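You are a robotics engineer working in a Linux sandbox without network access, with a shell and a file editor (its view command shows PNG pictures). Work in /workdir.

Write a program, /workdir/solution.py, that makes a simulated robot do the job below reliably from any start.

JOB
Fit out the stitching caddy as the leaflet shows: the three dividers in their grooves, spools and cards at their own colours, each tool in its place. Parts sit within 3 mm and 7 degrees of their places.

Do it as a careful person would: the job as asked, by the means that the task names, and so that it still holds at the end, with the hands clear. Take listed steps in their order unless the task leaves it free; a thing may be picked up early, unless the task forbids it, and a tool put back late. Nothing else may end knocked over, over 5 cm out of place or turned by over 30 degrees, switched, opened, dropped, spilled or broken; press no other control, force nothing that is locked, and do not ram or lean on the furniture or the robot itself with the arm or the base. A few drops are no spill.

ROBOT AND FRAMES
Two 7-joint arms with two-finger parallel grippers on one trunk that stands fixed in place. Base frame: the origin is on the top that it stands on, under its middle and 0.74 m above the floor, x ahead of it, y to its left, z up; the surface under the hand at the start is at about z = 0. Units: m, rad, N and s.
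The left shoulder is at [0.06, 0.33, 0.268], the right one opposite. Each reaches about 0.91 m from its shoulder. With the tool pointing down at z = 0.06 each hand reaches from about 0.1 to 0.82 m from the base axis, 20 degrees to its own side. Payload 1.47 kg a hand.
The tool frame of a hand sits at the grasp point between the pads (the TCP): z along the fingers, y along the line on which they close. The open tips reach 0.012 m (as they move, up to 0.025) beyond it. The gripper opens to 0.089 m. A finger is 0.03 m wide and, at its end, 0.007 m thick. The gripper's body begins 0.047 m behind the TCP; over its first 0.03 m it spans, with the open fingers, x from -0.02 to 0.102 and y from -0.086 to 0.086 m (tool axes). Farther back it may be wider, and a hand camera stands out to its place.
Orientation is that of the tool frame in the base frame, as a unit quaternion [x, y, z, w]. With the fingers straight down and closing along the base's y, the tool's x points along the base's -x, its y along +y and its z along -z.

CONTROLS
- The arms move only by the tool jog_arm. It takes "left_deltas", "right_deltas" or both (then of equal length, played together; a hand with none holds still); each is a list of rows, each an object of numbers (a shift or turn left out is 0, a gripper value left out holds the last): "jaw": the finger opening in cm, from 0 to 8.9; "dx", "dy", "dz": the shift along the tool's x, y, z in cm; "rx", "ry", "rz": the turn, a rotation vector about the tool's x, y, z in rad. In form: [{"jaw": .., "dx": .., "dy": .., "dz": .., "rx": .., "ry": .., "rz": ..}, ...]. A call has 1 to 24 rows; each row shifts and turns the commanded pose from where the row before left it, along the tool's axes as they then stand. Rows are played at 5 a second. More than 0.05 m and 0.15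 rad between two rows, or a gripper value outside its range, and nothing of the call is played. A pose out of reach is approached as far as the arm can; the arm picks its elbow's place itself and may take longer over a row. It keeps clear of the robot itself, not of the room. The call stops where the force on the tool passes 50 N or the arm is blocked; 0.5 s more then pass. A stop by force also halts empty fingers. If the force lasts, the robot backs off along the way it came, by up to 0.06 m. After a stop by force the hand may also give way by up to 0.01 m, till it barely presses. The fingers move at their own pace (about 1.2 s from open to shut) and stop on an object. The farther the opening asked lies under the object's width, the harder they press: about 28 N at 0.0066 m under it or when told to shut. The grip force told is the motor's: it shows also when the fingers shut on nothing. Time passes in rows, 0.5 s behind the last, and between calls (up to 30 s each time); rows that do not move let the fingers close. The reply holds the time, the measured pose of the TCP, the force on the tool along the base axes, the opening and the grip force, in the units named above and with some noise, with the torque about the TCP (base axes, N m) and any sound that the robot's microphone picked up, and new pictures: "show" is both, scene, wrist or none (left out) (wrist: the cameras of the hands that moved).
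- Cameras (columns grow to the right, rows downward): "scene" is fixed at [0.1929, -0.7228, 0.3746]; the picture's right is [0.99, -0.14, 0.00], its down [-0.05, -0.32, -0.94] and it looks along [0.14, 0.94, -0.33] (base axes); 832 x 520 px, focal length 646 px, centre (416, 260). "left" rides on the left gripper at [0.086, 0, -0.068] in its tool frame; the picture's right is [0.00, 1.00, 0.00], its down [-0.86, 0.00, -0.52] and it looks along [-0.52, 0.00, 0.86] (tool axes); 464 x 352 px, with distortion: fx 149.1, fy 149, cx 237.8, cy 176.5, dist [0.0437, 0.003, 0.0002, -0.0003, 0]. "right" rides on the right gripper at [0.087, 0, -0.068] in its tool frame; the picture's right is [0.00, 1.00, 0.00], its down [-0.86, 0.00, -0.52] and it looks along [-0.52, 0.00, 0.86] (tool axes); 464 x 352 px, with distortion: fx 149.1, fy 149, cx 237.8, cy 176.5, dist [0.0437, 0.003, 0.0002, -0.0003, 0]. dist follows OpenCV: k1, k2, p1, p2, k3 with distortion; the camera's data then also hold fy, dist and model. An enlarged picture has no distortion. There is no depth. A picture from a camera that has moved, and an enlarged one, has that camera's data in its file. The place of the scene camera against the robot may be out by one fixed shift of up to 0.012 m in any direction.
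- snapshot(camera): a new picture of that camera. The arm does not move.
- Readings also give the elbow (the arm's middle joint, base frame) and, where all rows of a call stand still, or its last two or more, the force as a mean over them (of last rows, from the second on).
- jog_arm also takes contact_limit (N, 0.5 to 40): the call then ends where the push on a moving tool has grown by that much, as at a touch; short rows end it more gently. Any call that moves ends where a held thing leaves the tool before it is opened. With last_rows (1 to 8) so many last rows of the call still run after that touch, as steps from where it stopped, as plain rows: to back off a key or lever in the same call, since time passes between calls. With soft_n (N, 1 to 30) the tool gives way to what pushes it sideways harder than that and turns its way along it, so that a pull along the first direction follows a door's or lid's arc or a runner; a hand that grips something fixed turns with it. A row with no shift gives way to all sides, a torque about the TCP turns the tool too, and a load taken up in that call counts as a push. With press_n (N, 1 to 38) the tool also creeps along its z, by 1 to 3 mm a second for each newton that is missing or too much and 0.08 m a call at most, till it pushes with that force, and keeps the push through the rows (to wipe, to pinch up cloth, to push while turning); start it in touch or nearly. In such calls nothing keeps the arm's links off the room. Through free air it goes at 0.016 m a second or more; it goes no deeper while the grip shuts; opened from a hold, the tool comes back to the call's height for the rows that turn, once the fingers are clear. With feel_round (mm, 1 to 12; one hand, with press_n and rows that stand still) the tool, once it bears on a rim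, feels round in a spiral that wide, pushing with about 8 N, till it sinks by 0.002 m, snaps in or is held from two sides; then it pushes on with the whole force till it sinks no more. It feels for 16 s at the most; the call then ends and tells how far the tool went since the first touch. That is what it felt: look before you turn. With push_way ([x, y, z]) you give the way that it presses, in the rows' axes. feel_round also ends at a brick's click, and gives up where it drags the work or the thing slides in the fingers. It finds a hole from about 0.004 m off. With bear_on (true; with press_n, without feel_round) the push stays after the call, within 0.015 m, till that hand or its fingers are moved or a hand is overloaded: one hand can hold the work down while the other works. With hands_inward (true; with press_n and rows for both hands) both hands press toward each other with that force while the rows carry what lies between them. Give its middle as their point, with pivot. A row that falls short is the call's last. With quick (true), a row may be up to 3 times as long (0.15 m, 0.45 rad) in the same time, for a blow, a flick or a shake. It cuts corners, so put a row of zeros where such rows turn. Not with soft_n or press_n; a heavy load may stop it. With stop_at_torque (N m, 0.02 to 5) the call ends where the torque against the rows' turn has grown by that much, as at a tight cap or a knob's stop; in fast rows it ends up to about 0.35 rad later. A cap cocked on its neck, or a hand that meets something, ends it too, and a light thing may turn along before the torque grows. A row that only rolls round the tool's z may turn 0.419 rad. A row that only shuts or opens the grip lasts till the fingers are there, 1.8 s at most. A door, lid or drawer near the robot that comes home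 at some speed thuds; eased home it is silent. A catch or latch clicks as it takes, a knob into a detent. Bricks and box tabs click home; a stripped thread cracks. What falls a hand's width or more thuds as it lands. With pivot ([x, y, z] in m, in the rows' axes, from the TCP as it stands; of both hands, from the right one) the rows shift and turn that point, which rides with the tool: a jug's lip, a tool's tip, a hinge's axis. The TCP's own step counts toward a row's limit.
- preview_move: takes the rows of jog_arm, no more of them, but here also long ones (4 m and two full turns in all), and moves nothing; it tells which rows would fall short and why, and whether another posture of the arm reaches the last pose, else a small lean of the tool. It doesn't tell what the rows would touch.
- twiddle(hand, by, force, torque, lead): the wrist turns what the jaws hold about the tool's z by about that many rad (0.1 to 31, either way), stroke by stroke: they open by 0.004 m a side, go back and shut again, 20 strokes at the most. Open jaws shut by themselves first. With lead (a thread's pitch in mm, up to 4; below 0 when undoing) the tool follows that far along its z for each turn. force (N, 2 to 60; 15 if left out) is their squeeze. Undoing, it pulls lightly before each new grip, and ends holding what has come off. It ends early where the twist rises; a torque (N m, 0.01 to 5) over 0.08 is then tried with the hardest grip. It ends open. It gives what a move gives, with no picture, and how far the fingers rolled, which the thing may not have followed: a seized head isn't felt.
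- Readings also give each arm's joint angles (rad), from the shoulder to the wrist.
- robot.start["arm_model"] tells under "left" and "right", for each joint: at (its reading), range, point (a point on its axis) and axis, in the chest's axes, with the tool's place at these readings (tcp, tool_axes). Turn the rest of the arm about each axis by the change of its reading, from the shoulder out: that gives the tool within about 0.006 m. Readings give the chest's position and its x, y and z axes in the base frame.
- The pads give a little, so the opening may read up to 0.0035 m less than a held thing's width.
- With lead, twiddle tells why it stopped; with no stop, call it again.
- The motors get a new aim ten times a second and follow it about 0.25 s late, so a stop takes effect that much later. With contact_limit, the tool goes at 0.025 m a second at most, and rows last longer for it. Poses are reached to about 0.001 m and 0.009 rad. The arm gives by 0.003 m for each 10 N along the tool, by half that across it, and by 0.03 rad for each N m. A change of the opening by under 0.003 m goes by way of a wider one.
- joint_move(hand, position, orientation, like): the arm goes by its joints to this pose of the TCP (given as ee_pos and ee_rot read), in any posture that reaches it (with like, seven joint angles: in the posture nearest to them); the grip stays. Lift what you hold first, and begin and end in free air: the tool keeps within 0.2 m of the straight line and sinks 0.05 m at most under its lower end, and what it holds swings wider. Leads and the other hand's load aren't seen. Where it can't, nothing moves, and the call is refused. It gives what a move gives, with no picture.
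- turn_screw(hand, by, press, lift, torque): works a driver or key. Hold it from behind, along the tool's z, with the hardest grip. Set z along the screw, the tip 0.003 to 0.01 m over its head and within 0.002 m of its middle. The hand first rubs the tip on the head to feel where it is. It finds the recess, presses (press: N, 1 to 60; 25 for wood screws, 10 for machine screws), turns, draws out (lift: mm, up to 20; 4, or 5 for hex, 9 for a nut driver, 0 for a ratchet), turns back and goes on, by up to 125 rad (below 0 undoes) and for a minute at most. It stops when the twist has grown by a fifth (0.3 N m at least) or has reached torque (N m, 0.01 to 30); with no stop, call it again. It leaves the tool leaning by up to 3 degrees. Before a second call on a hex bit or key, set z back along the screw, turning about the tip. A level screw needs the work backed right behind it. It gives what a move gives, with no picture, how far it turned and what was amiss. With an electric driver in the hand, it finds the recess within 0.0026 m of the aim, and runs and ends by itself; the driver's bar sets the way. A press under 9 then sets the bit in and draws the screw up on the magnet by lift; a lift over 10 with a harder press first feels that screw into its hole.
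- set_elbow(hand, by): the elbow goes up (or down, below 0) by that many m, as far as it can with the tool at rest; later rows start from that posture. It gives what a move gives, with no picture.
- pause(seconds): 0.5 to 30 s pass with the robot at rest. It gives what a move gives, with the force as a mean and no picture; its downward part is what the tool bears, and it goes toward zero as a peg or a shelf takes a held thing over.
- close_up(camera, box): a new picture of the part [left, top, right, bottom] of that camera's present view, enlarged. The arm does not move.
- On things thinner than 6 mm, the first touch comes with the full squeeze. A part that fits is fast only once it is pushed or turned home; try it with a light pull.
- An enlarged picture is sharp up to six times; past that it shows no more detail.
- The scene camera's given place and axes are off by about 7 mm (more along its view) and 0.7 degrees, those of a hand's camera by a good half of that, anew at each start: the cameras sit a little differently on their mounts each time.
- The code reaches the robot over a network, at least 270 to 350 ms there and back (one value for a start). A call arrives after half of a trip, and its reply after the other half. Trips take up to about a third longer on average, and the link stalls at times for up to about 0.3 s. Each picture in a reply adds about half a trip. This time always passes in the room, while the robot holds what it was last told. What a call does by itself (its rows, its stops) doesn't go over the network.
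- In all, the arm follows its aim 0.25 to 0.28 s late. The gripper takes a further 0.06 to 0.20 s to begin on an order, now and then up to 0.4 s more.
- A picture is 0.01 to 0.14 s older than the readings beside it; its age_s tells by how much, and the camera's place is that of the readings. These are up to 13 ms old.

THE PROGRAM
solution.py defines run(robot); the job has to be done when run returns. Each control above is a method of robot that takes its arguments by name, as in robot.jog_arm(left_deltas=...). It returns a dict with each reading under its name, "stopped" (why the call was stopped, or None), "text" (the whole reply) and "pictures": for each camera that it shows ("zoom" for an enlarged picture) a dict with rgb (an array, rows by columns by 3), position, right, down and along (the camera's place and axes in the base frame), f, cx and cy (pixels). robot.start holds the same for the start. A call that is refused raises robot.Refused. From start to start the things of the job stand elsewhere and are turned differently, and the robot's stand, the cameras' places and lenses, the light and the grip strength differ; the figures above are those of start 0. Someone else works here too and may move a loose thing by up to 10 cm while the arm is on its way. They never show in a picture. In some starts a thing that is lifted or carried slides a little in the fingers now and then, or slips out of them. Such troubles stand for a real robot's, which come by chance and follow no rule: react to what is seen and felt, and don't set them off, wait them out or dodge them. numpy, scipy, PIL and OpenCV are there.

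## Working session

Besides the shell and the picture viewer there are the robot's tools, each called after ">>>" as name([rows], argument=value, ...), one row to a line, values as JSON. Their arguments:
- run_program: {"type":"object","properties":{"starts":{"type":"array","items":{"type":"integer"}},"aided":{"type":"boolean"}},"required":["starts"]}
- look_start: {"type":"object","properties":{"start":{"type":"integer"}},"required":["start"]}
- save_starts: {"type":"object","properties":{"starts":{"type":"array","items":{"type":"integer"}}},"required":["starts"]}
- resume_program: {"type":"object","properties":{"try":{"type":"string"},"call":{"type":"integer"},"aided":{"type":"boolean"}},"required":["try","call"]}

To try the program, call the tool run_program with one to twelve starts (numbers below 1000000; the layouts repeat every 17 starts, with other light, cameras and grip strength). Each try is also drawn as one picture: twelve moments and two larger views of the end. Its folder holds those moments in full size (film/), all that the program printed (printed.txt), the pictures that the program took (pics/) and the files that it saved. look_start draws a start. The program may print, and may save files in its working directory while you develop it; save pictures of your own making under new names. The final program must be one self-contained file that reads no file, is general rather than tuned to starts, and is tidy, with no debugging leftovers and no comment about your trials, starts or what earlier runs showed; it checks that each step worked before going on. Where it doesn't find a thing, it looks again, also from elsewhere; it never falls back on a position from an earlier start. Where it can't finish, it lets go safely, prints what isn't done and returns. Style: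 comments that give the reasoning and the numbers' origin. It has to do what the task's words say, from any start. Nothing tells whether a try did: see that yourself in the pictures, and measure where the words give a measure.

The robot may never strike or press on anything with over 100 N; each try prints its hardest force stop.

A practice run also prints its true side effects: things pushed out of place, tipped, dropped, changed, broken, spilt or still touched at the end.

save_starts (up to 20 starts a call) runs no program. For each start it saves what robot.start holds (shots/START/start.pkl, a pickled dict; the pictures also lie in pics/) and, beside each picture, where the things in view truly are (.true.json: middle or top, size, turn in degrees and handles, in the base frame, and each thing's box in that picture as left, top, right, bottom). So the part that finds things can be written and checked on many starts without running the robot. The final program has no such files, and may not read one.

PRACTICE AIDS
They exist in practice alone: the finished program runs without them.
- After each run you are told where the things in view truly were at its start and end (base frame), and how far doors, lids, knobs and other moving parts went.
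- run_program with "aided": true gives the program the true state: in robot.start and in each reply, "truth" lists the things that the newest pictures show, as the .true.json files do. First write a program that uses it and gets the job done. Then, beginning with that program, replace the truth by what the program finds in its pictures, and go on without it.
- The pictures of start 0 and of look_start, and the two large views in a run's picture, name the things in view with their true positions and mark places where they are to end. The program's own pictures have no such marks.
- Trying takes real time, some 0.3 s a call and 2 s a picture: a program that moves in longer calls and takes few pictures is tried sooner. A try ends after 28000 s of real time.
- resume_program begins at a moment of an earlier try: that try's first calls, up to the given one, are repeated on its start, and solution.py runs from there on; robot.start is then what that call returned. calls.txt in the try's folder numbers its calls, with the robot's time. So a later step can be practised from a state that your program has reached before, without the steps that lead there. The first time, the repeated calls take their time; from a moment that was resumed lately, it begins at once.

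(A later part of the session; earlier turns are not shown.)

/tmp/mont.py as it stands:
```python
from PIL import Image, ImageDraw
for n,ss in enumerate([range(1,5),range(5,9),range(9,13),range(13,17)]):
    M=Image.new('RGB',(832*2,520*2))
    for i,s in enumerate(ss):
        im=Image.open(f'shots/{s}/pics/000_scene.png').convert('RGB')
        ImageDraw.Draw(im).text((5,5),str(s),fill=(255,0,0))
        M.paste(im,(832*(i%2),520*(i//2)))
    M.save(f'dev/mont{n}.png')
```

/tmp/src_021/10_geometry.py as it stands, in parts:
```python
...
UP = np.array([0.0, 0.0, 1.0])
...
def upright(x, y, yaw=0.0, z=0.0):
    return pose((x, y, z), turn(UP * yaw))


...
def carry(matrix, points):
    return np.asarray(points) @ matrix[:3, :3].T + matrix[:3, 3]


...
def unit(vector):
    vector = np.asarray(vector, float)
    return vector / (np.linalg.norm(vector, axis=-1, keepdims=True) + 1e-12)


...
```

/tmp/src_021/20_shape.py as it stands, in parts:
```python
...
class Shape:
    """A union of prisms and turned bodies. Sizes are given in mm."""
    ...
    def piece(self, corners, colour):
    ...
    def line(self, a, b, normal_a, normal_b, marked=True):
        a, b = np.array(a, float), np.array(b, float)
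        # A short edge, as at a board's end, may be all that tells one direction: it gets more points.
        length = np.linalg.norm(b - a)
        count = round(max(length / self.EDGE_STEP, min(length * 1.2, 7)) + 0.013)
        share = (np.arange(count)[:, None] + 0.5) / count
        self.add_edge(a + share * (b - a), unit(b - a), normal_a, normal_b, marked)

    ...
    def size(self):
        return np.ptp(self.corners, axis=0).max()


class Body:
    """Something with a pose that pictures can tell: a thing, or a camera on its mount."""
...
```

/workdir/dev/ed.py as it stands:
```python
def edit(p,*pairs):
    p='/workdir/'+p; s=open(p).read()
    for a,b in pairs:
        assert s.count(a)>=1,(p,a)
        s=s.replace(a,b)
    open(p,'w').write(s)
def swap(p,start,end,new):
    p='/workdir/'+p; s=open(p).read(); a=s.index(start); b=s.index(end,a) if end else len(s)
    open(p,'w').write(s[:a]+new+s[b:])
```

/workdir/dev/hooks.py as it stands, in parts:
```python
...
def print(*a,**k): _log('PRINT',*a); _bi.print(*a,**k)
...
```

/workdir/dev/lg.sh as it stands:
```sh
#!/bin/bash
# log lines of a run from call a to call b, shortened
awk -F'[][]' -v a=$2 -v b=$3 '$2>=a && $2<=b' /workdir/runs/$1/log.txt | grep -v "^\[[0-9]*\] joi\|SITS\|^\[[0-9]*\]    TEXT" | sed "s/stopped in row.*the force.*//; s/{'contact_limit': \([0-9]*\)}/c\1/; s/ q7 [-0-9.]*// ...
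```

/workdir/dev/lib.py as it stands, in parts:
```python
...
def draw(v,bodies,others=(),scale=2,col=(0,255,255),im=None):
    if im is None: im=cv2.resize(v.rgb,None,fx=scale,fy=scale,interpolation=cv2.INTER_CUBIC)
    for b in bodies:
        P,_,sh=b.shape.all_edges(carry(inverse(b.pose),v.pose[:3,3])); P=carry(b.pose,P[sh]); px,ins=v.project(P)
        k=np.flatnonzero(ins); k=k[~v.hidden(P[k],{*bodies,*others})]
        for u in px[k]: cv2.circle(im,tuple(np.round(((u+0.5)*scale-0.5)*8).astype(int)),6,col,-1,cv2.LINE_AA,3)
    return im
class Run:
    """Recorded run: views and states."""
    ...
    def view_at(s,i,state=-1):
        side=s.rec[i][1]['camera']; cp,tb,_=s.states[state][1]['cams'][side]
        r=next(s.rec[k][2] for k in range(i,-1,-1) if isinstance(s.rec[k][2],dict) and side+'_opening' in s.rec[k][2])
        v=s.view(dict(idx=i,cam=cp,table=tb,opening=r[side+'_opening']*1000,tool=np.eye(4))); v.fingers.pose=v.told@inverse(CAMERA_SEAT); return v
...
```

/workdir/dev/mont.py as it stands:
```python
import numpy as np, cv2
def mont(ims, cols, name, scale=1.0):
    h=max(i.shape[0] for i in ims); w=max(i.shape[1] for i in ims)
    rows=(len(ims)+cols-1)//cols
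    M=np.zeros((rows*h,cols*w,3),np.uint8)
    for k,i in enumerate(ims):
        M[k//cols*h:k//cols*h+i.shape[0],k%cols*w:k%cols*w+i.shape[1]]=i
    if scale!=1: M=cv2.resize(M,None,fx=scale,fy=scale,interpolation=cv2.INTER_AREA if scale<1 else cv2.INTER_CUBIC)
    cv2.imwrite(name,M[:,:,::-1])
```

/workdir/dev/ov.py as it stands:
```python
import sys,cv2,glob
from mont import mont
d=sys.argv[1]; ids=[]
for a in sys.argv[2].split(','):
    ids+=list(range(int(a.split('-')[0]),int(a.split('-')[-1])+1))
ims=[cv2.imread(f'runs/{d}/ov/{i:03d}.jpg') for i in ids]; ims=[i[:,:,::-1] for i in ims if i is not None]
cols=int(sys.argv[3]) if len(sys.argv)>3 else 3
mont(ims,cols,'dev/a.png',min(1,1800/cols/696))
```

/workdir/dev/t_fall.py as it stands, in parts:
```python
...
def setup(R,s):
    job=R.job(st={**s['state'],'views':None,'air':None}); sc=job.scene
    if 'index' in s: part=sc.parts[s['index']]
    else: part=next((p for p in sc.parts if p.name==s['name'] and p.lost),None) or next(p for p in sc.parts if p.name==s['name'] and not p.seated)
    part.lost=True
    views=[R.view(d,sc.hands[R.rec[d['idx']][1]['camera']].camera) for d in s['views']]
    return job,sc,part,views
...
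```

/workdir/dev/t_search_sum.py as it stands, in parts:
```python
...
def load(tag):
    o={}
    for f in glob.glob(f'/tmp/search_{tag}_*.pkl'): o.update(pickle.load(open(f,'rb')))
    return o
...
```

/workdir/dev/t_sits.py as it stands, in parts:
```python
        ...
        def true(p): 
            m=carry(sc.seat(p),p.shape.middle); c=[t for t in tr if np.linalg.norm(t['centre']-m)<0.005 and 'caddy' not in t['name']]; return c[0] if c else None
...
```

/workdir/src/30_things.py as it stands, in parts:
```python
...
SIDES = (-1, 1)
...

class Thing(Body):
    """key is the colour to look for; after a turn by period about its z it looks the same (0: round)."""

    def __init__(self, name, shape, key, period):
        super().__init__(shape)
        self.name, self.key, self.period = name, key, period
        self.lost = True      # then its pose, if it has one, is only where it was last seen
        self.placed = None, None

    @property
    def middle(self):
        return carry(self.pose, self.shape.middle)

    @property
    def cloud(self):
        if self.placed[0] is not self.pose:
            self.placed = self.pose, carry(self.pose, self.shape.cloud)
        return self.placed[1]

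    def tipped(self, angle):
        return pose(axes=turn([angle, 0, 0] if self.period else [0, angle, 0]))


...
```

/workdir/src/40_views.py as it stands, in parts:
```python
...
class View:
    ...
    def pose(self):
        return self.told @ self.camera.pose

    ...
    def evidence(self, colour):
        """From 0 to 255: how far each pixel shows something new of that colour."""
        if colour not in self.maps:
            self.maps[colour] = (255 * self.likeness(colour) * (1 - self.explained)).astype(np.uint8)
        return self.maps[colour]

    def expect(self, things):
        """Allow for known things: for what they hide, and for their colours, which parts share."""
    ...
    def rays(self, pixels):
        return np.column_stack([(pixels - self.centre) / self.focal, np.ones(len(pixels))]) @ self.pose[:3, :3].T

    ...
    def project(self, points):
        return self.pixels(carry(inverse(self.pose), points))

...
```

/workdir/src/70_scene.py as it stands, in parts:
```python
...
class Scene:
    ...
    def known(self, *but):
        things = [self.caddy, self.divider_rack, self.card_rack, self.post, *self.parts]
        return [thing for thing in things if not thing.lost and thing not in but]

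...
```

```bash
cd /workdir; dev/lg.sh 022_start11 773 790 230; grep -B3 -A1 "force on\|STOP" runs/022_start6/log.txt | grep -A2 -B2 ",31[12]\.\| 31[12]\.[0-9]\]" | cut -c1-260 | head -24; python3 dev/ov.py 022_start11 207,208,211,212 4; cp dev/a.png dev/b.png; python3 dev/ov.py 022_start6 222,227,235,240,241,242 3
```

```text
[773]   fit#205 caddy q=0.70 moved [-0.3,-0.2,0.0] rot [0.0,-0.0,-0.1] TRUE off [-0.9,0.5,0.9] tilt 0 yaw -98.0
[773]   fit#206 trial q=0.90 moved [-0.5,-0.4,0.6] rot [0.0,-0.2,0.0] 
[773] ===== pincushion cpu 210
[774] jog r 5  [287.3,8.7,220.5] F [-0.1,-0.7,0.0] o 24.5 0.1  
[778] PLAN pincushion left 4.78 set_in pick [552.0,302.0,44.0] [-0.06,0.49,-2.56] place [256.0,-4.0,52.0] [-1.04,0.39,0.9] z [-0.0,0.0,-1.0] [0.0,0.0,-1.0] gap 0.011 w 38.0 gc 0.0 cpu 211
[779] jog l 1  [417.8,309.4,260.3] F [-1.3,0.0,0.0] o 49.0 0.1  
[781] jog l 23  [528.7,345.7,134.6] F [0.4,0.4,0.4] o 49.0 0.1  
[782]   fit#207 pincushion q=0.99 moved [0.0,-0.1,0.0] rot [0.0,0.0,0.0] TRUE off [-1.6,-0.3,0.0] tilt 0 yaw 179.0
[782]   met 0.99
[783] jog l 4  [550.6,301.7,134.5] F [0.0,-0.4,0.8] o 49.0 0.2  
[784] jog l 20 c8 [550.2,302.4,84.3] F [0.0,-0.4,-0.1] o 49.0 0.1  
[785]   fit#208 pincushion q=1.00 moved [-0.0,-0.0,0.0] rot [0.0,0.0,0.0] TRUE off [-1.6,-0.4,-0.0] tilt 0 yaw 179.0
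[785]   met 1.00
[786] jog l 17 c3 [550.4,302.3,80.4] F [-0.4,0.2,-0.1] o 49.0 0.0 STOP 
[787] jog l 3  [550.0,302.1,84.3] F [-0.9,-0.8,0.5] o 49.0 0.0  
[787] PRINT pincushion: the fingers did not get hold of it
[788] jog l 4  [549.8,301.2,133.8] F [-0.4,-0.9,-0.1] o 49.0 0.1  
[789] jog l 4  [549.6,300.0,198.3] F [-0.1,0.0,0.0] o 49.0 0.0  
[909] joi l 0  t 1721.3 [301.5, 679.8, 309.4] F [-0.1, 0.4, 0.3] o 89.2 0.0 q7 1.628  
[914] joi r 0  t 1726.5 [299.5, -100.0, 310.7] F [0.3, -0.6, 0.1] o 88.7 0.1 q7 -1.827  
[919] joi r 0  t 1732.8 [379.6, -589.2, 312.4] F [1.0, 0.0, -0.1] o 88.7 0.0 q7 1.218 STOP stopped (right hand): the force on the tool passed its limit at 52 N (the readings are from after the stop); the commanded pose is now the measured one 
[919]    TEXT ['stops so far: 1, the hardest at 52 N', 'stopped (right hand): the force on the tool passed its limit at 52 N (the readings are from after the stop); the commanded pose is now the measured one']
[920] joi l 0  t 1738.5 [301.3, 100.8, 309.7] F [0.3, -1.3, -0.2] o 89.2 0.1 q7 -1.834  
--
[1081] joi l 0  t 2096.2 [300.6, 679.2, 309.7] F [-0.2, 0.6, -0.5] o 89.1 0.1 q7 1.628  
[1086] joi r 0  t 2102.3 [298.8, -101.2, 309.8] F [0.6, -0.1, 0.8] o 88.7 0.1 q7 -1.827  
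[1091] joi r 0  t 2108.6 [378.1, -592.2, 311.7] F [-0.2, 0.8, -0.2] o 88.7 0.0 q7 1.276 STOP stopped (right hand): the force on the tool passed its limit at 60 N (the readings are from after the stop); the commanded pose is now the measured one 
[1091]    TEXT ['stops so far: 2, the hardest at 60 N', 'stopped (right hand): the force on the tool passed its limit at 60 N (the readings are from after the stop); the commanded pose is now the measured one']
[1092] joi l 0  t 2114.2 [300.7, 101.0, 310.0] F [-0.4, -0.3, -0.3] o 89.1 0.0 q7 -1.838  
--
[1263] joi l 0  t 2504.1 [301.1, 679.5, 309.0] F [-0.4, 0.1, -0.3] o 89.1 0.1 q7 1.63  
[1268] joi r 0  t 2510.0 [299.3, -99.5, 310.2] F [-1.0, 0.9, 0.4] o 88.7 0.4 q7 -1.824  
[1273] joi r 0  t 2516.3 [378.1, -591.6, 311.3] F [0.3, 1.5, -0.5] o 88.7 0.0 q7 1.265 STOP stopped (right hand): the force on the tool passed its limit at 56 N (the readings are from after the stop); the commanded pose is now the measured one 
[1273]    TEXT ['stops so far: 3, the hardest at 60 N', 'stopped (right hand): the force on the tool passed its limit at 56 N (the readings are from after the stop); the commanded pose is now the measured one']
[1274] joi l 0  t 2522.0 [300.6, 100.7, 309.3] F [0.1, -0.3, 0.7] o 89.1 0.2 q7 -1.84  
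```

View /workdir/dev/b.png

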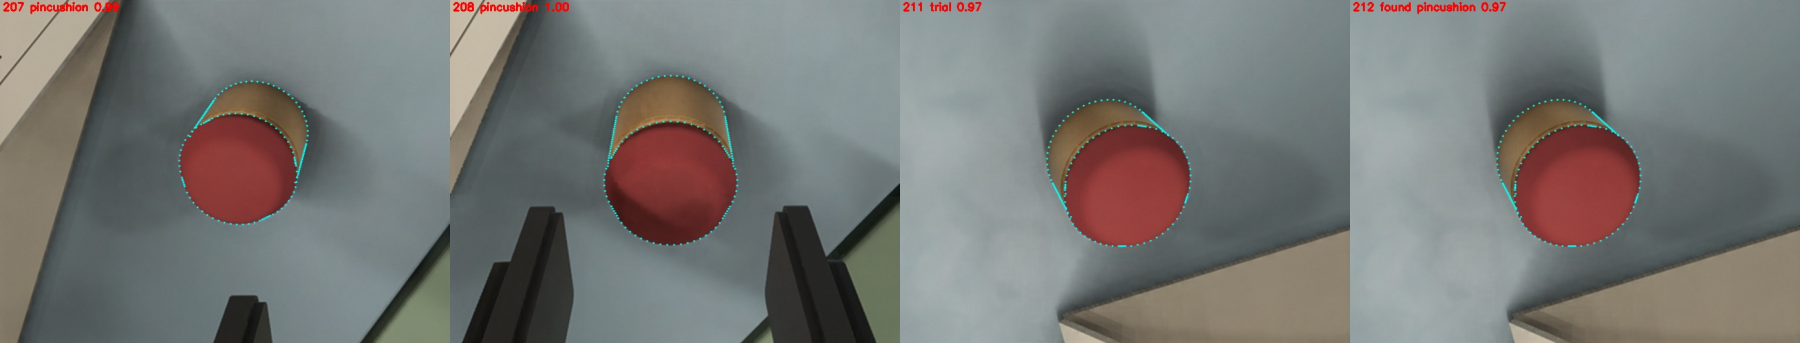

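View /workdir/dev/a.png

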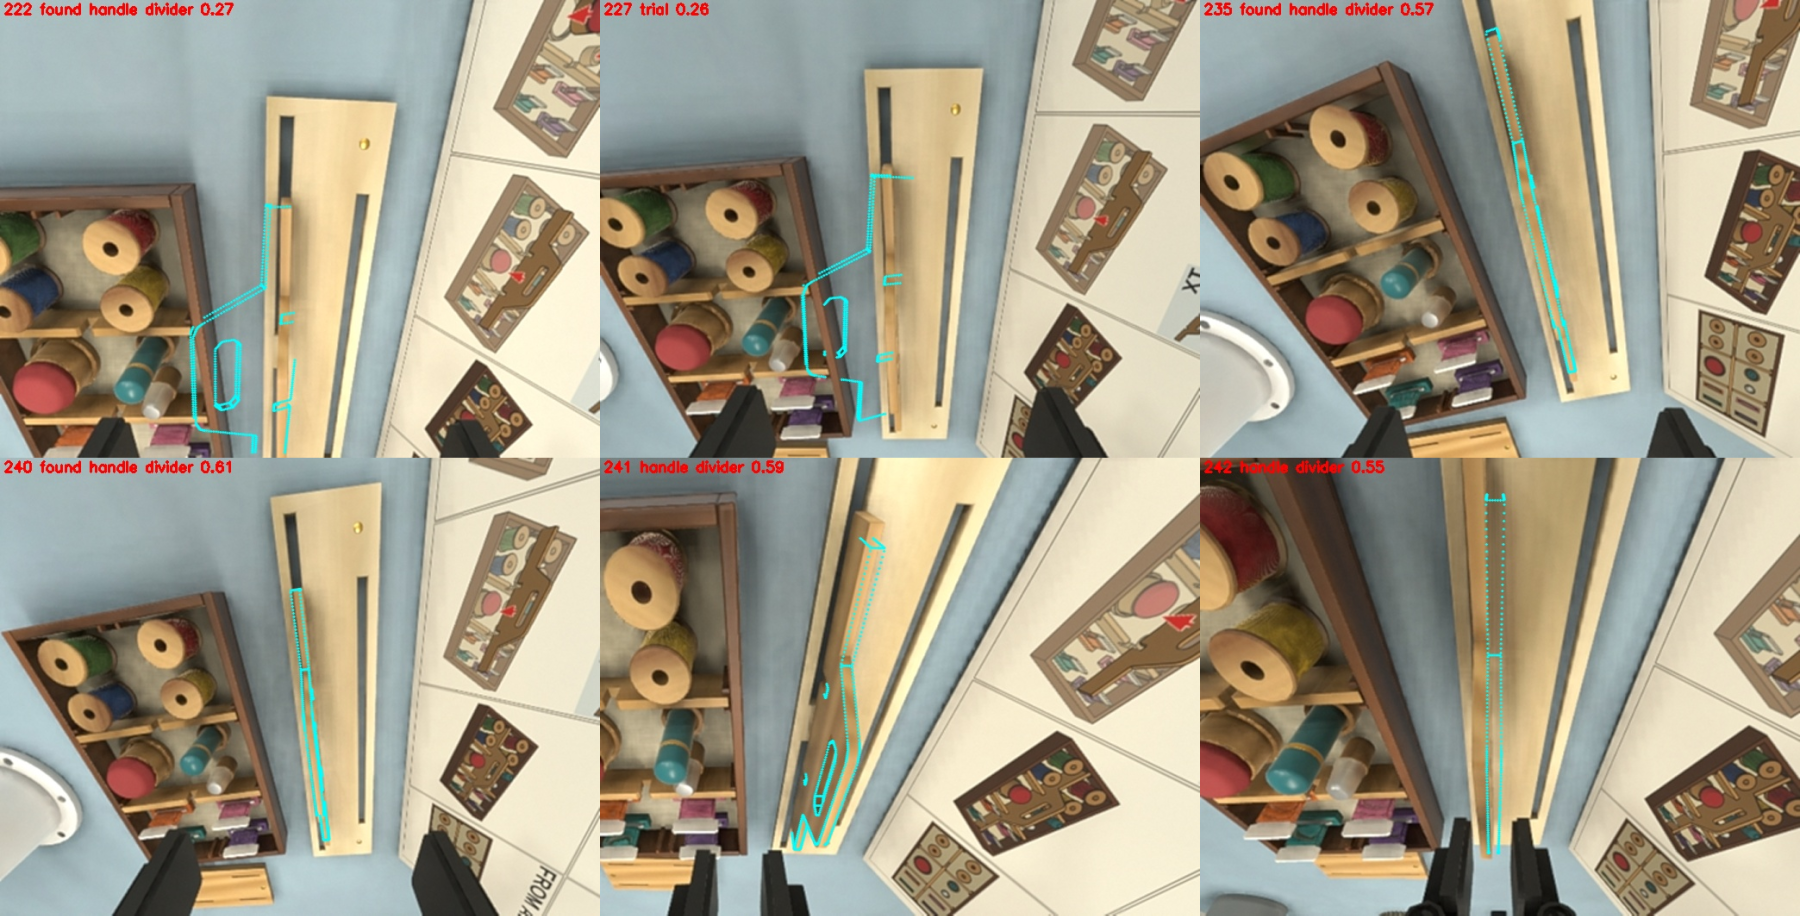

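```bash
cd /workdir; cat > dev/t_tmp.py <<'E'
from t_fall import *
ims=[cv2.imread(f'shots/{s}/pics/000_scene.png')[:,:,::-1] for s in (11,6)]
R=Run('022_start8')
for i,(n,kw,r) in enumerate(R.rec):
    if isinstance(r,dict) and r.get('truth') and i>520:
        t=[t for t in r['truth'] if 'thimble' in t['name']]
        if t and n=='close_up': print(i,t[0]['centre'],t[0]['tilt'],end=' | ')
mont(ims,2,'dev/a.png',1.0)
E
python3 dev/t_tmp.py | cut -c1-700; dev/lg.sh 022_start8 515 700 280 | grep "search\|DROP\|PLAN"; ls runs/022_start6/film
```

```text
522 [0.306, -0.277, 0.011] 0 | 526 [0.306, -0.277, 0.011] 0 | 538 [0.356, -0.029, 0.019] 131 | 539 [0.356, -0.029, 0.019] 131 | 540 [0.356, -0.029, 0.019] 131 | 541 [0.356, -0.029, 0.019] 131 | 544 [0.356, -0.029, 0.019] 131 | 545 [0.356, -0.029, 0.019] 131 | 546 [0.356, -0.029, 0.019] 131 | 547 [0.356, -0.029, 0.019] 131 | 550 [0.356, -0.029, 0.019] 131 | 551 [0.356, -0.029, 0.019] 131 | 552 [0.356, -0.029, 0.019] 131 | 553 [0.356, -0.029, 0.019] 131 | 560 [0.356, -0.029, 0.019] 131 | 563 [0.356, -0.029, 0.019] 131 | 566 [0.356, -0.029, 0.019] 131 | 572 [0.356, -0.029, 0.019] 131 | 573 [0.356, -0.029, 0.019] 131 | 574 [0.356, -0.029, 0.019] 131 | 575 [0.356, -0.029, 0.019] 131 | 578 [0.356,
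[519] PLAN thimble right 2.37 set_in pick [305.0,-278.0,30.0] [0.21,0.25,0.58] place [356.0,29.0,58.0] [0.88,0.46,0.72] z [0.0,-0.0,-1.0] [-0.0,0.0,-1.0] gap 0.011 w 17.6 gc 0.0 cpu 131
[530] DROP thimble
[554]   search thimble 12 [(0.29,0.7,[362.0,-485.0,11.0],0),(0.26,0.75,[362.0,-483.0,11.0],0),(0.26,0.64,[362.0,-480.0,11.0],175),(0.2,0.58,[362.0,-481.0,10.0],167)] cpu 138 TRUE off [-5.6,456.4,8.2] tilt 131 yaw 74.0
[567]   search thimble 3 [(0.02,0.16,[355.0,-504.0,11.0],0),(0.02,0.18,[366.0,-505.0,11.0],0),(0.02,0.15,[355.0,-504.0,11.0],0),(0.02,0.17,[366.0,-505.0,11.0],0)] cpu 140 TRUE off [1.1,475.3,8.2] tilt 131 yaw 74.0
[588]   search thimble 12 [(0.07,0.62,[28.0,-288.0,11.0],0),(0.07,0.63,[28.0,-288.0,11.0],0),(0.04,0.33,[-20.0,-52.0,8.0],105),(0.04,0.29,[-20.0,-53.0,11.0],102)] cpu 145 TRUE off [328.2,258.9,8.2] tilt 131 yaw 74.0
[593]   search thimble 0 [] cpu 145 
[615]   search thimble 16 [(0.09,0.61,[362.0,-423.0,11.0],0),(0.05,0.53,[362.0,-427.0,11.0],0),(0.04,0.49,[361.0,-431.0,11.0],0),(0.04,0.51,[362.0,-428.0,11.0],0)] cpu 153 TRUE off [-6.0,394.4,8.2] tilt 131 yaw 74.0
[637]   search thimble 16 [(0.1,0.56,[396.0,41.0,39.0],138),(0.1,0.56,[396.0,41.0,39.0],139),(0.1,0.64,[407.0,69.0,15.0],22),(0.09,0.59,[408.0,62.0,13.0],24)] cpu 162 TRUE off [-39.9,-70.2,-20.0] tilt 131 yaw 74.0
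[648]   search thimble 3 [] cpu 163 
[659]   search thimble 3 [] cpu 164 
[682]   search thimble 16 [(0.19,0.79,[542.0,-416.0,11.0],0),(0.11,0.82,[357.0,28.0,39.0],3),(0.05,0.33,[433.0,7.0,20.0],170),(0.05,0.33,[401.0,-27.0,44.0],146)] cpu 169 TRUE off [-186.1,387.3,8.2] tilt 131 yaw 74.0
[693]   search thimble 3 [(0.05,0.33,[541.0,-457.0,6.0],88),(0.05,0.32,[541.0,-457.0,7.0],89),(0.04,0.27,[541.0,-420.0,6.0],105),(0.04,0.21,[540.0,-421.0,9.0],118)] cpu 171 TRUE off [-184.8,427.6,12.9] tilt 131 yaw 74.0
00_0s.png
01_57s.png
02_137s.png
03_247s.png
04_393s.png
05_605s.png
06_877s.png
07_1085s.png
08_1346s.png
09_1758s.png
10_2172s.png
11_2607s.png
```

View /workdir/dev/a.png

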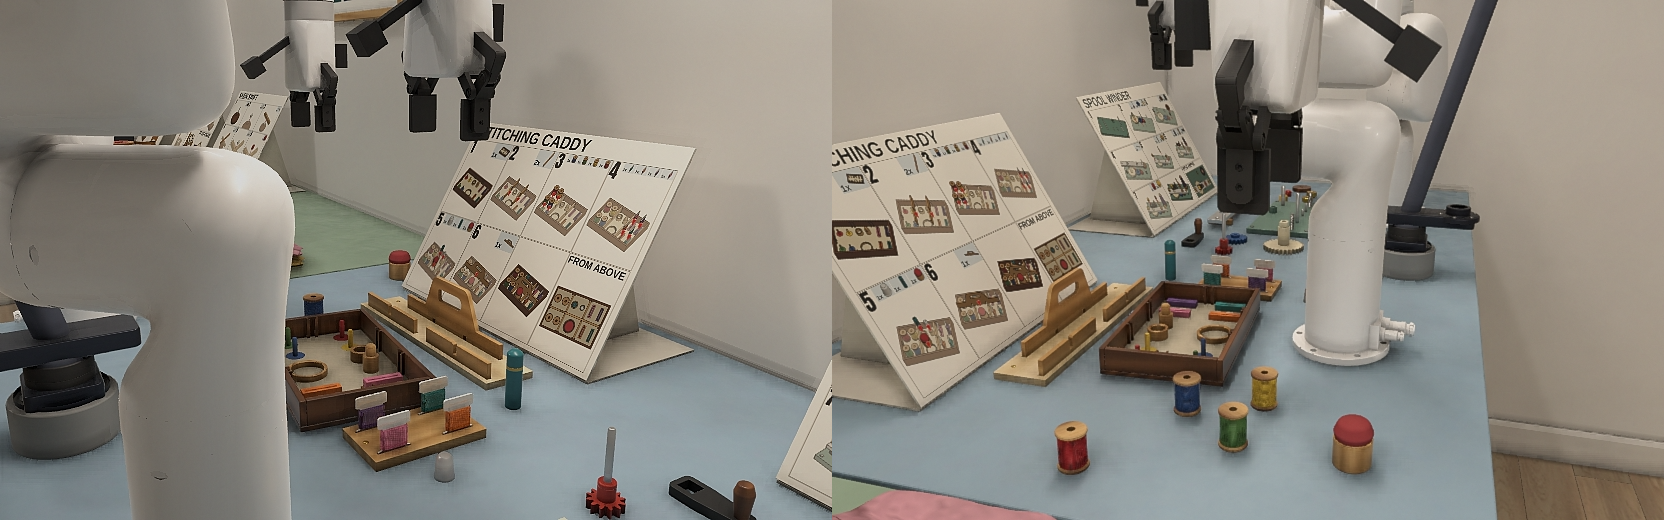

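```bash
cd /workdir; cat > dev/t_tmp.py <<'E'
from t_fall import *
R=Run('022_start6')
ims=[cv2.imread('runs/022_start6/film/09_1758s.png')[:,:,::-1]]
for i in range(905,945):
    n,kw,r=R.rec[i]
    if n=='joint_move': print(i,kw['hand'],np.round(kw['position'],2),r[kw['hand']+'_ee_pos'],r[kw['hand']+'_elbow'],r[kw['hand']+'_joint angles'])
ks=[i for i in range(850,1000) if R.rec[i][0]=='close_up' and R.rec[i][1]['camera']=='right']
print(ks)
vs=[R.view_at(i) for i in ks]; print([v.pose[:3,3].round(2).tolist() for v in vs[::4]])
ims+=[v.rgb for v in vs[-4:]]+[cv2.imread('shots/6/pics/000_right.png')[:,:,::-1]]
ims=[cv2.resize(i,(600,420)) for i in ims]
mont(ims,3,'dev/a.png',1.0)
print(R.start['right_ee_pos'],R.start['left_ee_pos'])
E
python3 dev/t_tmp.py | cut -c1-300; grep -n "joi r" runs/022_start6/log.txt | awk '{print $7,$8,$9}' | sort | uniq -c | sort -k3 -n | head -3
```

```text
908 left [0.3  0.68 0.31] [0.3015, 0.6798, 0.3094] [0.0578, 0.3288, 0.5677] [-0.963, -0.182, -0.003, 2.002, 0.0, 1.325, 1.628]
913 right [ 0.3  -0.1   0.31] [0.2995, -0.1, 0.3107] [-0.0061, -0.3976, 0.5489] [0.784, -0.503, -0.009, 2.276, -0.014, 1.368, -1.827]
918 right [ 0.3  -0.68  0.31] [0.3796, -0.5892, 0.3124] [0.0483, -0.3156, 0.5644] [-0.721, -0.243, 0.063, 2.056, -0.042, 1.312, 1.218]
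919 left [0.3  0.1  0.31] [0.3013, 0.1008, 0.3097] [-0.0071, 0.3944, 0.5496] [0.768, -0.501, -0.005, 2.278, -0.005, 1.365, -1.834]
924 right [ 0.25 -0.6   0.33] [0.2529, -0.5989, 0.3304] [0.0045, -0.2517, 0.5493] [-0.948, -0.504, 0.005, 2.22, -0.007, 1.424, -0.009]
925 left [0.41 0.42 0.26] [0.4069, 0.425, 0.2591] [-0.0015, 0.3155, 0.5606] [-0.255, -0.389, -0.01, 2.334, -0.003, 1.201, 0.0]
936 left [0.42 0.34 0.26] [0.4201, 0.3436, 0.26] [-0.0056, 0.3284, 0.5593] [-0.04, -0.389, 0.003, 2.332, 0.0, 1.201, -0.002]
[864, 865, 866, 867, 879, 880, 881, 882, 914, 915, 916, 917]
[[0.48, -0.25, 0.38], [0.48, 0.0, 0.38], [0.22, -0.06, 0.38]]
[0.3854, 0.0691, 0.3431] [0.0682, 0.7303, 0.3002]
      1 [252.8, -599.5, 329.7]
      1 [253.6, -599.0, 330.0]
      1 [252.9, -598.9, 330.4]
```

View /workdir/dev/a.png

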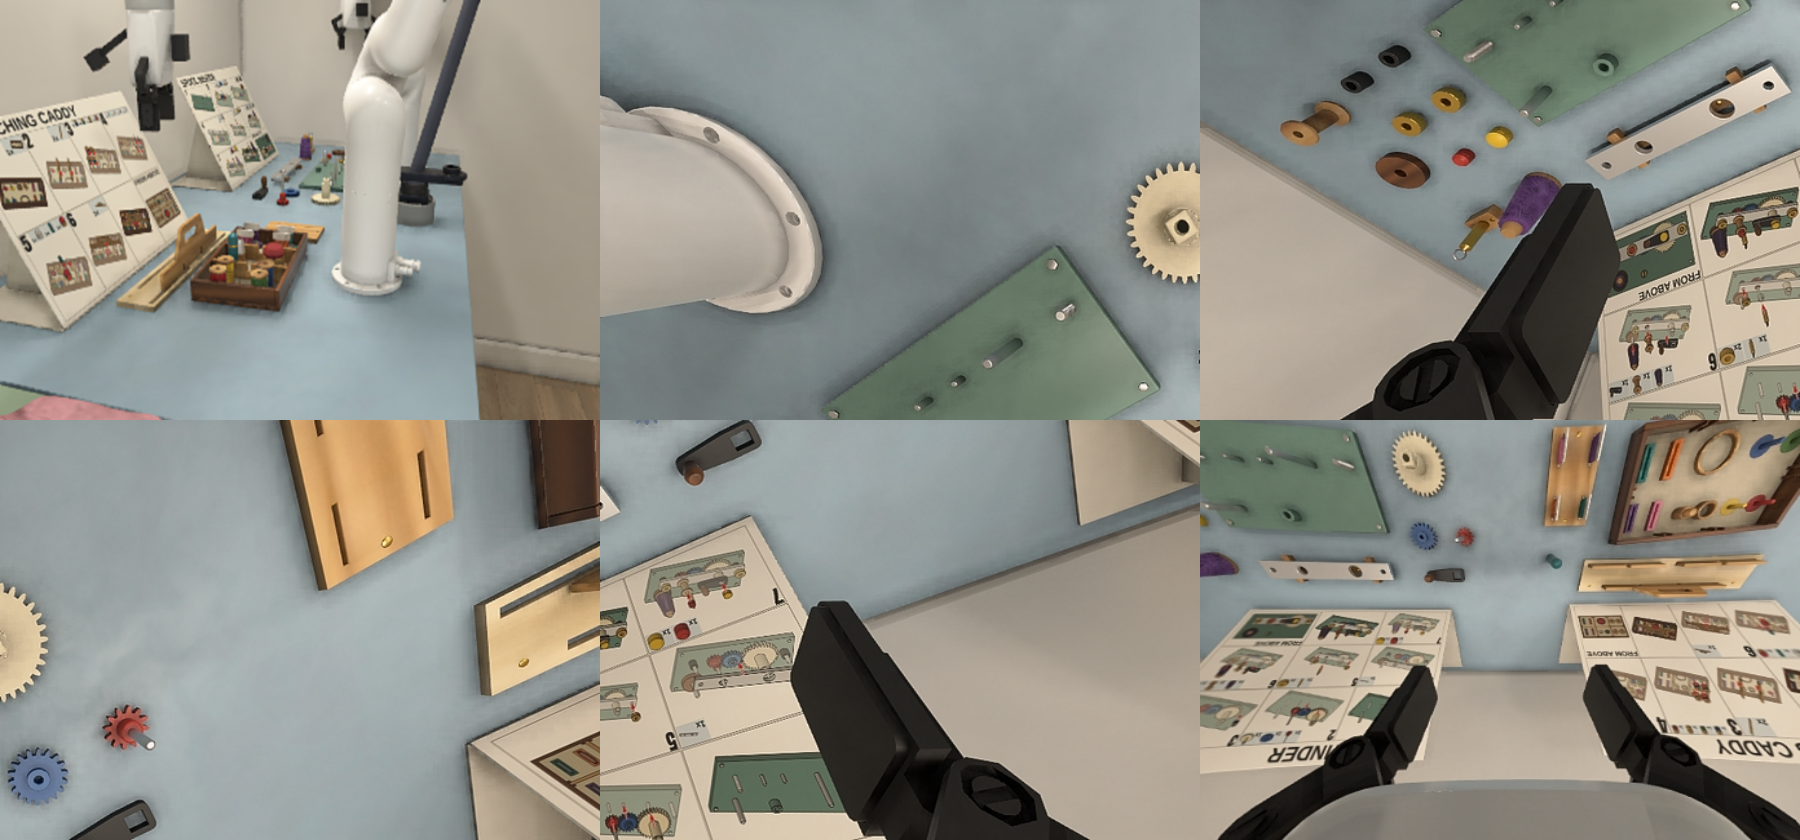

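```bash
cd /workdir; cat > dev/t_tmp.py <<'E'
from t_fall import *
R=Run('022_start6'); v=R.view_at(915)
px=np.array([[0,130],[290,295]])*[v.size[0]/600,v.size[1]/420]; r=v.rays(px); e=v.pose[:3,3]; print('wall',(e-r*e[2]/r[:,2:]).round(3))
v=R.view_at(916); px=np.array([[600,95],[265,205]])*[v.size[0]/600,v.size[1]/420]; v=R.view_at(917); r=v.rays(px); e=v.pose[:3,3]; print('back wall',(e-r*e[2]/r[:,2:]).round(3))
for s in range(17):
    st=pickle.load(open(f'shots/{s}/start.pkl','rb')); T=[t for c in ('scene','left','right') for t in json.load(open(f'shots/{s}/pics/000_{c}.true.json'))['things']]
    L={t['name']:t for t in T if 'leaflet' in t['name'] or t['name']=='stitching caddy'}
    print(s,np.round(st['left_ee_pos'],2),np.round(st['right_ee_pos'],2),L['stitching caddy']['centre'][:2],[(k[:6],t['centre'],t['size'],t['yaw']) for k,t in L.items() if 'leaflet' in k])
E
python3 dev/t_tmp.py | cut -c1-300
```

```text
wall [[ 0.15  -0.696  0.   ]
 [ 0.504 -0.687  0.   ]]
back wall [[ 0.715  0.316  0.   ]
 [ 0.706 -0.006  0.   ]]
0 [0.4  0.23 0.33] [ 0.38 -0.11  0.34] [0.317, 0.055] [('caddy ', [0.629, 0.011, 0.133], [0.42, 0.193, 0.265], -89.0)]
1 [0.41 0.22 0.28] [ 0.48 -0.1   0.26] [0.258, 0.024] [('caddy ', [0.609, 0.032, 0.133], [0.42, 0.193, 0.265], -87.0)]
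2 [0.36 0.3  0.33] [ 0.57 -0.06  0.27] [0.287, 0.026] [('caddy ', [0.611, -0.015, 0.133], [0.42, 0.193, 0.265], -90.0)]
3 [0.38 0.27 0.34] [ 0.38 -0.08  0.32] [0.305, 0.03] [('caddy ', [0.613, 0.008, 0.133], [0.42, 0.193, 0.265], -91.0)]
4 [0.45 0.28 0.25] [ 0.45 -0.1   0.28] [0.297, 0.031] [('caddy ', [0.616, 0.082, 0.133], [0.42, 0.193, 0.265], -87.0)]
5 [0.39 0.47 0.35] [0.46 0.08 0.28] [0.271, 0.338] []
6 [0.07 0.73 0.3 ] [0.39 0.07 0.34] [0.256, 0.372] []
7 [0.07 0.73 0.29] [0.46 0.01 0.3 ] [0.268, 0.29] []
8 [0.45 0.24 0.28] [ 0.37 -0.14  0.33] [0.319, 0.044] [('caddy ', [0.602, 0.062, 0.133], [0.42, 0.193, 0.265], -90.0)]
9 [0.44 0.29 0.25] [ 0.46 -0.08  0.24] [0.221, 0.028] [('caddy ', [0.607, 0.034, 0.133], [0.42, 0.193, 0.265], -89.0)]
10 [0.41 0.21 0.32] [ 0.44 -0.15  0.28] [0.323, 0.001] [('caddy ', [0.602, 0.031, 0.133], [0.42, 0.193, 0.265], -88.0)]
11 [0.41 0.34 0.27] [ 0.38 -0.1   0.3 ] [0.29, -0.009] []
12 [0.34 0.19 0.35] [ 0.45 -0.11  0.27] [0.316, 0.058] [('caddy ', [0.603, -0.067, 0.133], [0.42, 0.193, 0.265], -91.0)]
13 [0.37 0.27 0.35] [ 0.37 -0.14  0.33] [0.319, 0.005] []
14 [0.46 0.28 0.27] [ 0.38 -0.08  0.29] [0.325, 0.01] [('caddy ', [0.629, 0.03, 0.133], [0.42, 0.193, 0.265], -90.0)]
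15 [0.33 0.46 0.35] [0.39 0.03 0.33] [0.279, 0.199] []
16 [0.56 0.34 0.26] [ 0.38 -0.08  0.34] [0.272, 0.017] [('caddy ', [0.618, 0.043, 0.133], [0.42, 0.193, 0.265], -92.0)]
```

```bash
cd /workdir; cat > dev/t_tmp.py <<'E'
from t_fall import *
R=Run('022_start8'); S=pickle.load(open('runs/022_start8/searches.pkl','rb'))
s=next(s for s in S if s['n']==554); job,sc,part,views=setup(R,s); c=np.array([0.356,-0.029,0.019])
ims=[]
def crop(v,im,r=45):
    u=v.project(c)[0].astype(int); k=int(r*v.focal/np.linalg.norm(v.pose[:3,3]-c)/1000); im=cv2.copyMakeBorder(im,k,k,k,k,0); return cv2.resize(im[u[1]:u[1]+2*k,u[0]:u[0]+2*k],(300,300),interpolation=cv2.INTER_CUBIC)
views=[v for v in views if v.project(c)[1]]
views+=[R.view_at(i) for i in range(924,936) if R.rec[i][0]=='close_up']
for v in views: v.expect(sc.known(part,sc.post))
print(len(views))
mont([crop(v,v.rgb) for v in views[:6]]+[crop(v,np.dstack([v.evidence('steel')]*3)) for v in views[:6]],min(6,len(views)),'dev/a.png',1.0)
E
python3 dev/t_tmp.py | cut -c1-300; grep -h -B4 "slipped" runs/0{16,17,22}_*/log.txt | grep "STOP\|PRINT" | sed 's/F \[.*STOP//' | cut -c1-130
```

```text
5
[608] jog r 24  t 1611.1 [384.3, -121.2, 99.3]  stopped in row 10 (right hand): the held thing left the tool; the commanded pose i
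[608] PRINT short divider: it slipped out of the fingers
[1676] jog l 16  t 2866.7 [303.6, 286.3, 112.1]  stopped in row 1 (left hand): the held thing left the tool; the commanded pose is
[1676] PRINT pincushion: it slipped out of the fingers
[485] PRINT teal card: it slipped out of the fingers
[305] jog l 19  t 643.7 [323.7, -104.0, 95.8]  stopped in row 11 (left hand): the held thing left the tool; the commanded pose is 
[305] PRINT pink card: it slipped out of the fingers
[463] jog l 24  t 954.2 [271.5, -185.1, 54.9]  stopped in row 8 (left hand): the held thing left the tool; the commanded pose is n
[463] PRINT thimble: it slipped out of the fingers
[789] jog r 21  t 1579.4 [421.2, -87.5, 82.9]  stopped in row 12 (right hand): the held thing left the tool; the commanded pose is
[789] PRINT thimble: it slipped out of the fingers
[611] jog r 24  t 1239.2 [375.6, -91.7, 69.6]  stopped in row 12 (right hand): the held thing left the tool; the commanded pose is
[611] PRINT pincushion: it slipped out of the fingers
[225] jog l 10  t 485.5 [328.8, 82.7, 100.2]  stopped in row 10 (left hand): the held thing left the tool; the commanded pose is n
[225] PRINT yellow spool: it slipped out of the fingers
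[273] jog l 24  t 578.9 [343.4, 168.5, 89.4]  stopped in row 7 (left hand): the held thing left the tool; the commanded pose is no
[273] PRINT yellow spool: it slipped out of the fingers
[495] jog l 17  t 1041.0 [370.6, 334.3, 144.3]  stopped in row 10 (left hand): the held thing left the tool; the commanded pose is
[495] PRINT handle divider: it slipped out of the fingers
[362] jog l 12  t 724.9 [289.0, 256.1, 111.3]  stopped in row 10 (left hand): the held thing left the tool; the commanded pose is 
[362] PRINT purple card: it slipped out of the fingers
[433] jog r 18  t 821.2 [322.0, -78.7, 125.3]  stopped in row 12 (right hand): the held thing left the tool; the commanded pose is
[433] PRINT pink card: it slipped out of the fingers
```

View /workdir/dev/a.png

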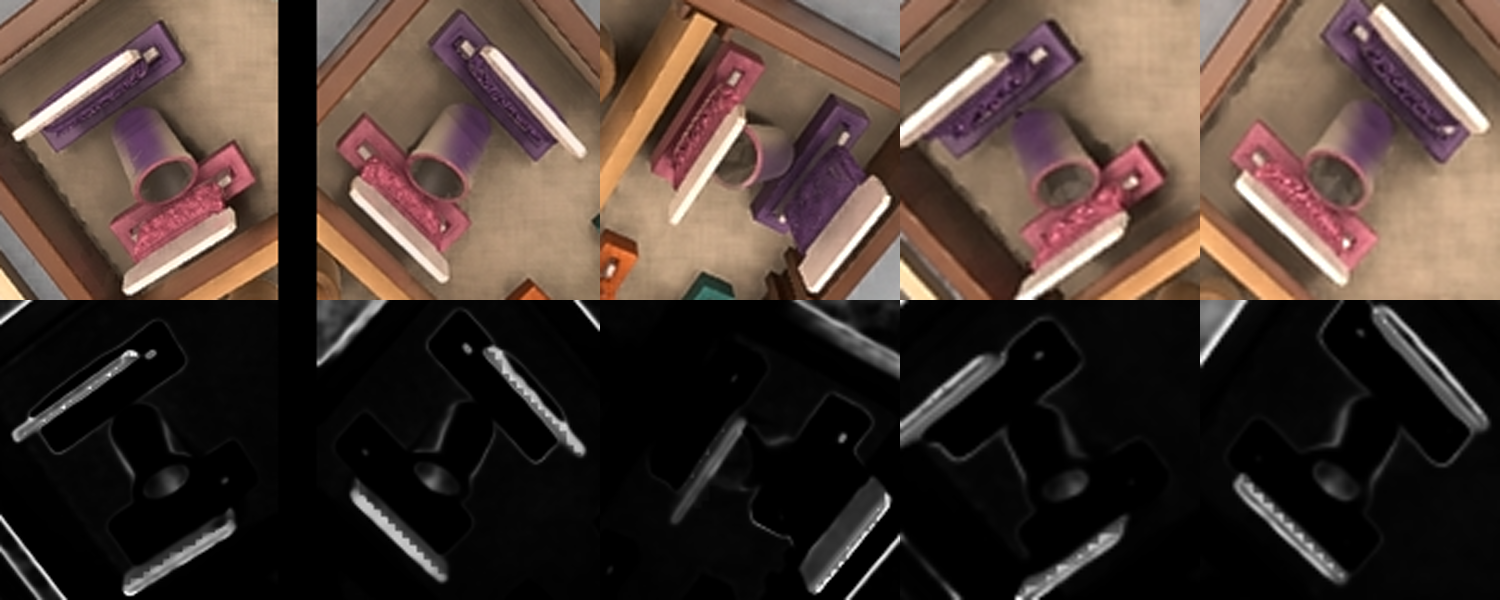

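```bash
cd /workdir; cat > /tmp/e.py <<'E'
import sys; sys.path.insert(0,'/workdir/dev')
from ed import *
edit('src/30_things.py',
('''class Thing(Body):''','''def leaflet_shape():
    """A board that leans back on its stand, from the middle of its foot. It is cut into strips, so
    that its height is known from place to place."""
    shape, half, back, top = Shape(), 210, 186, 265
    for a, b in itertools.pairwise(np.linspace(0, 1, 13)):
        shape.piece([(k * back, s * half, z) for k in (a, b) for s in SIDES for z in (-1, k * top)], "paper")
    corners = [(0, -half, 0), (0, half, 0), (back, half, top), (back, -half, top)]
    for a, b in itertools.pairwise(corners + corners[:1]):
        shape.line(a, b, unit((-top, 0, back)), UP)
    return shape


class Thing(Body):'''))
E
python3 /tmp/e.py; cat > dev/t_tmp.py <<'E'
from lib import *
ims=[]; sh=leaflet_shape()
for run in ('022_start8','022_start6','017_start0','017_start1'):
    R=Run(run); ks=[i for i in range(0,26) if R.rec[i][0]=='close_up']
    t=next(t for i in ks for t in R.rec[i][2].get('truth') or [] if t['name']=='caddy leaflet'); print(t['centre'],t['yaw'])
    b=Body(sh,upright(*t['centre'][:2],math.radians(t['yaw']+90))@upright(-0.0965,0))
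    vs=[R.view_at(i,0) for i in ks]; vs=[v for v in vs if v.project(carry(b.pose,sh.edge_rows[:,:3]))[1].sum()>60]
    P=carry(b.pose,[(k*.186,y,k*.265) for k in np.linspace(.05,.95,20) for y in np.linspace(-.2,.2,30)])
    T=np.vstack([(v.tone-v.camera.table)[tuple(v.project(P)[0][v.project(P)[1]].astype(int).T[::-1])] for v in vs]); T=T[T[:,2]>-0.3]
    print(len(vs),np.percentile(T,[15,50,85],axis=0).round(2).tolist())
    if run=='022_start8': ims+=[draw(v,[b],(),1.2,(255,0,0)) for v in vs[:6]]
mont(ims,3,'dev/a.png',1.0)
E
python3 dev/t_tmp.py | cut -c1-300
```

```text
[0.602, 0.062, 0.133] -90.0
6 [[0.12, -0.18, -0.15], [0.14, -0.14, 0.09], [0.18, -0.12, 0.19]]
[0.564, 0.418, 0.133] -89.0
5 [[0.13, -0.13, 0.03], [0.14, -0.13, 0.15], [0.15, -0.12, 0.21]]Traceback (most recent call last):
  File "/workdir/dev/t_tmp.py", line 5, in <module>
    t=next(t for i in ks for t in R.rec[i][2].get('truth') or [] if t['name']=='caddy leaflet'); print(t['centre'],t['yaw'])
StopIteration
```

View /workdir/dev/a.png

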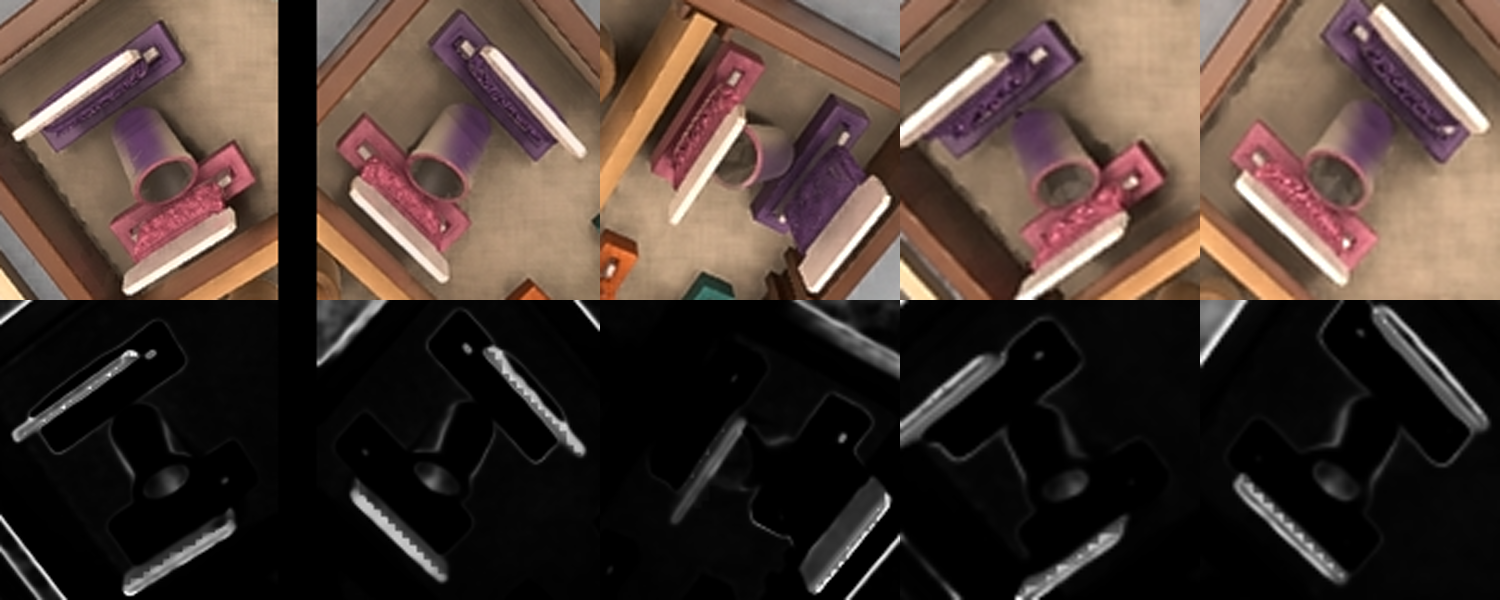

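```bash
cd /workdir; sed -i "s/,'017_start0','017_start1'//" dev/t_tmp.py; python3 dev/t_tmp.py >/dev/null
```

```text
(no output)
```

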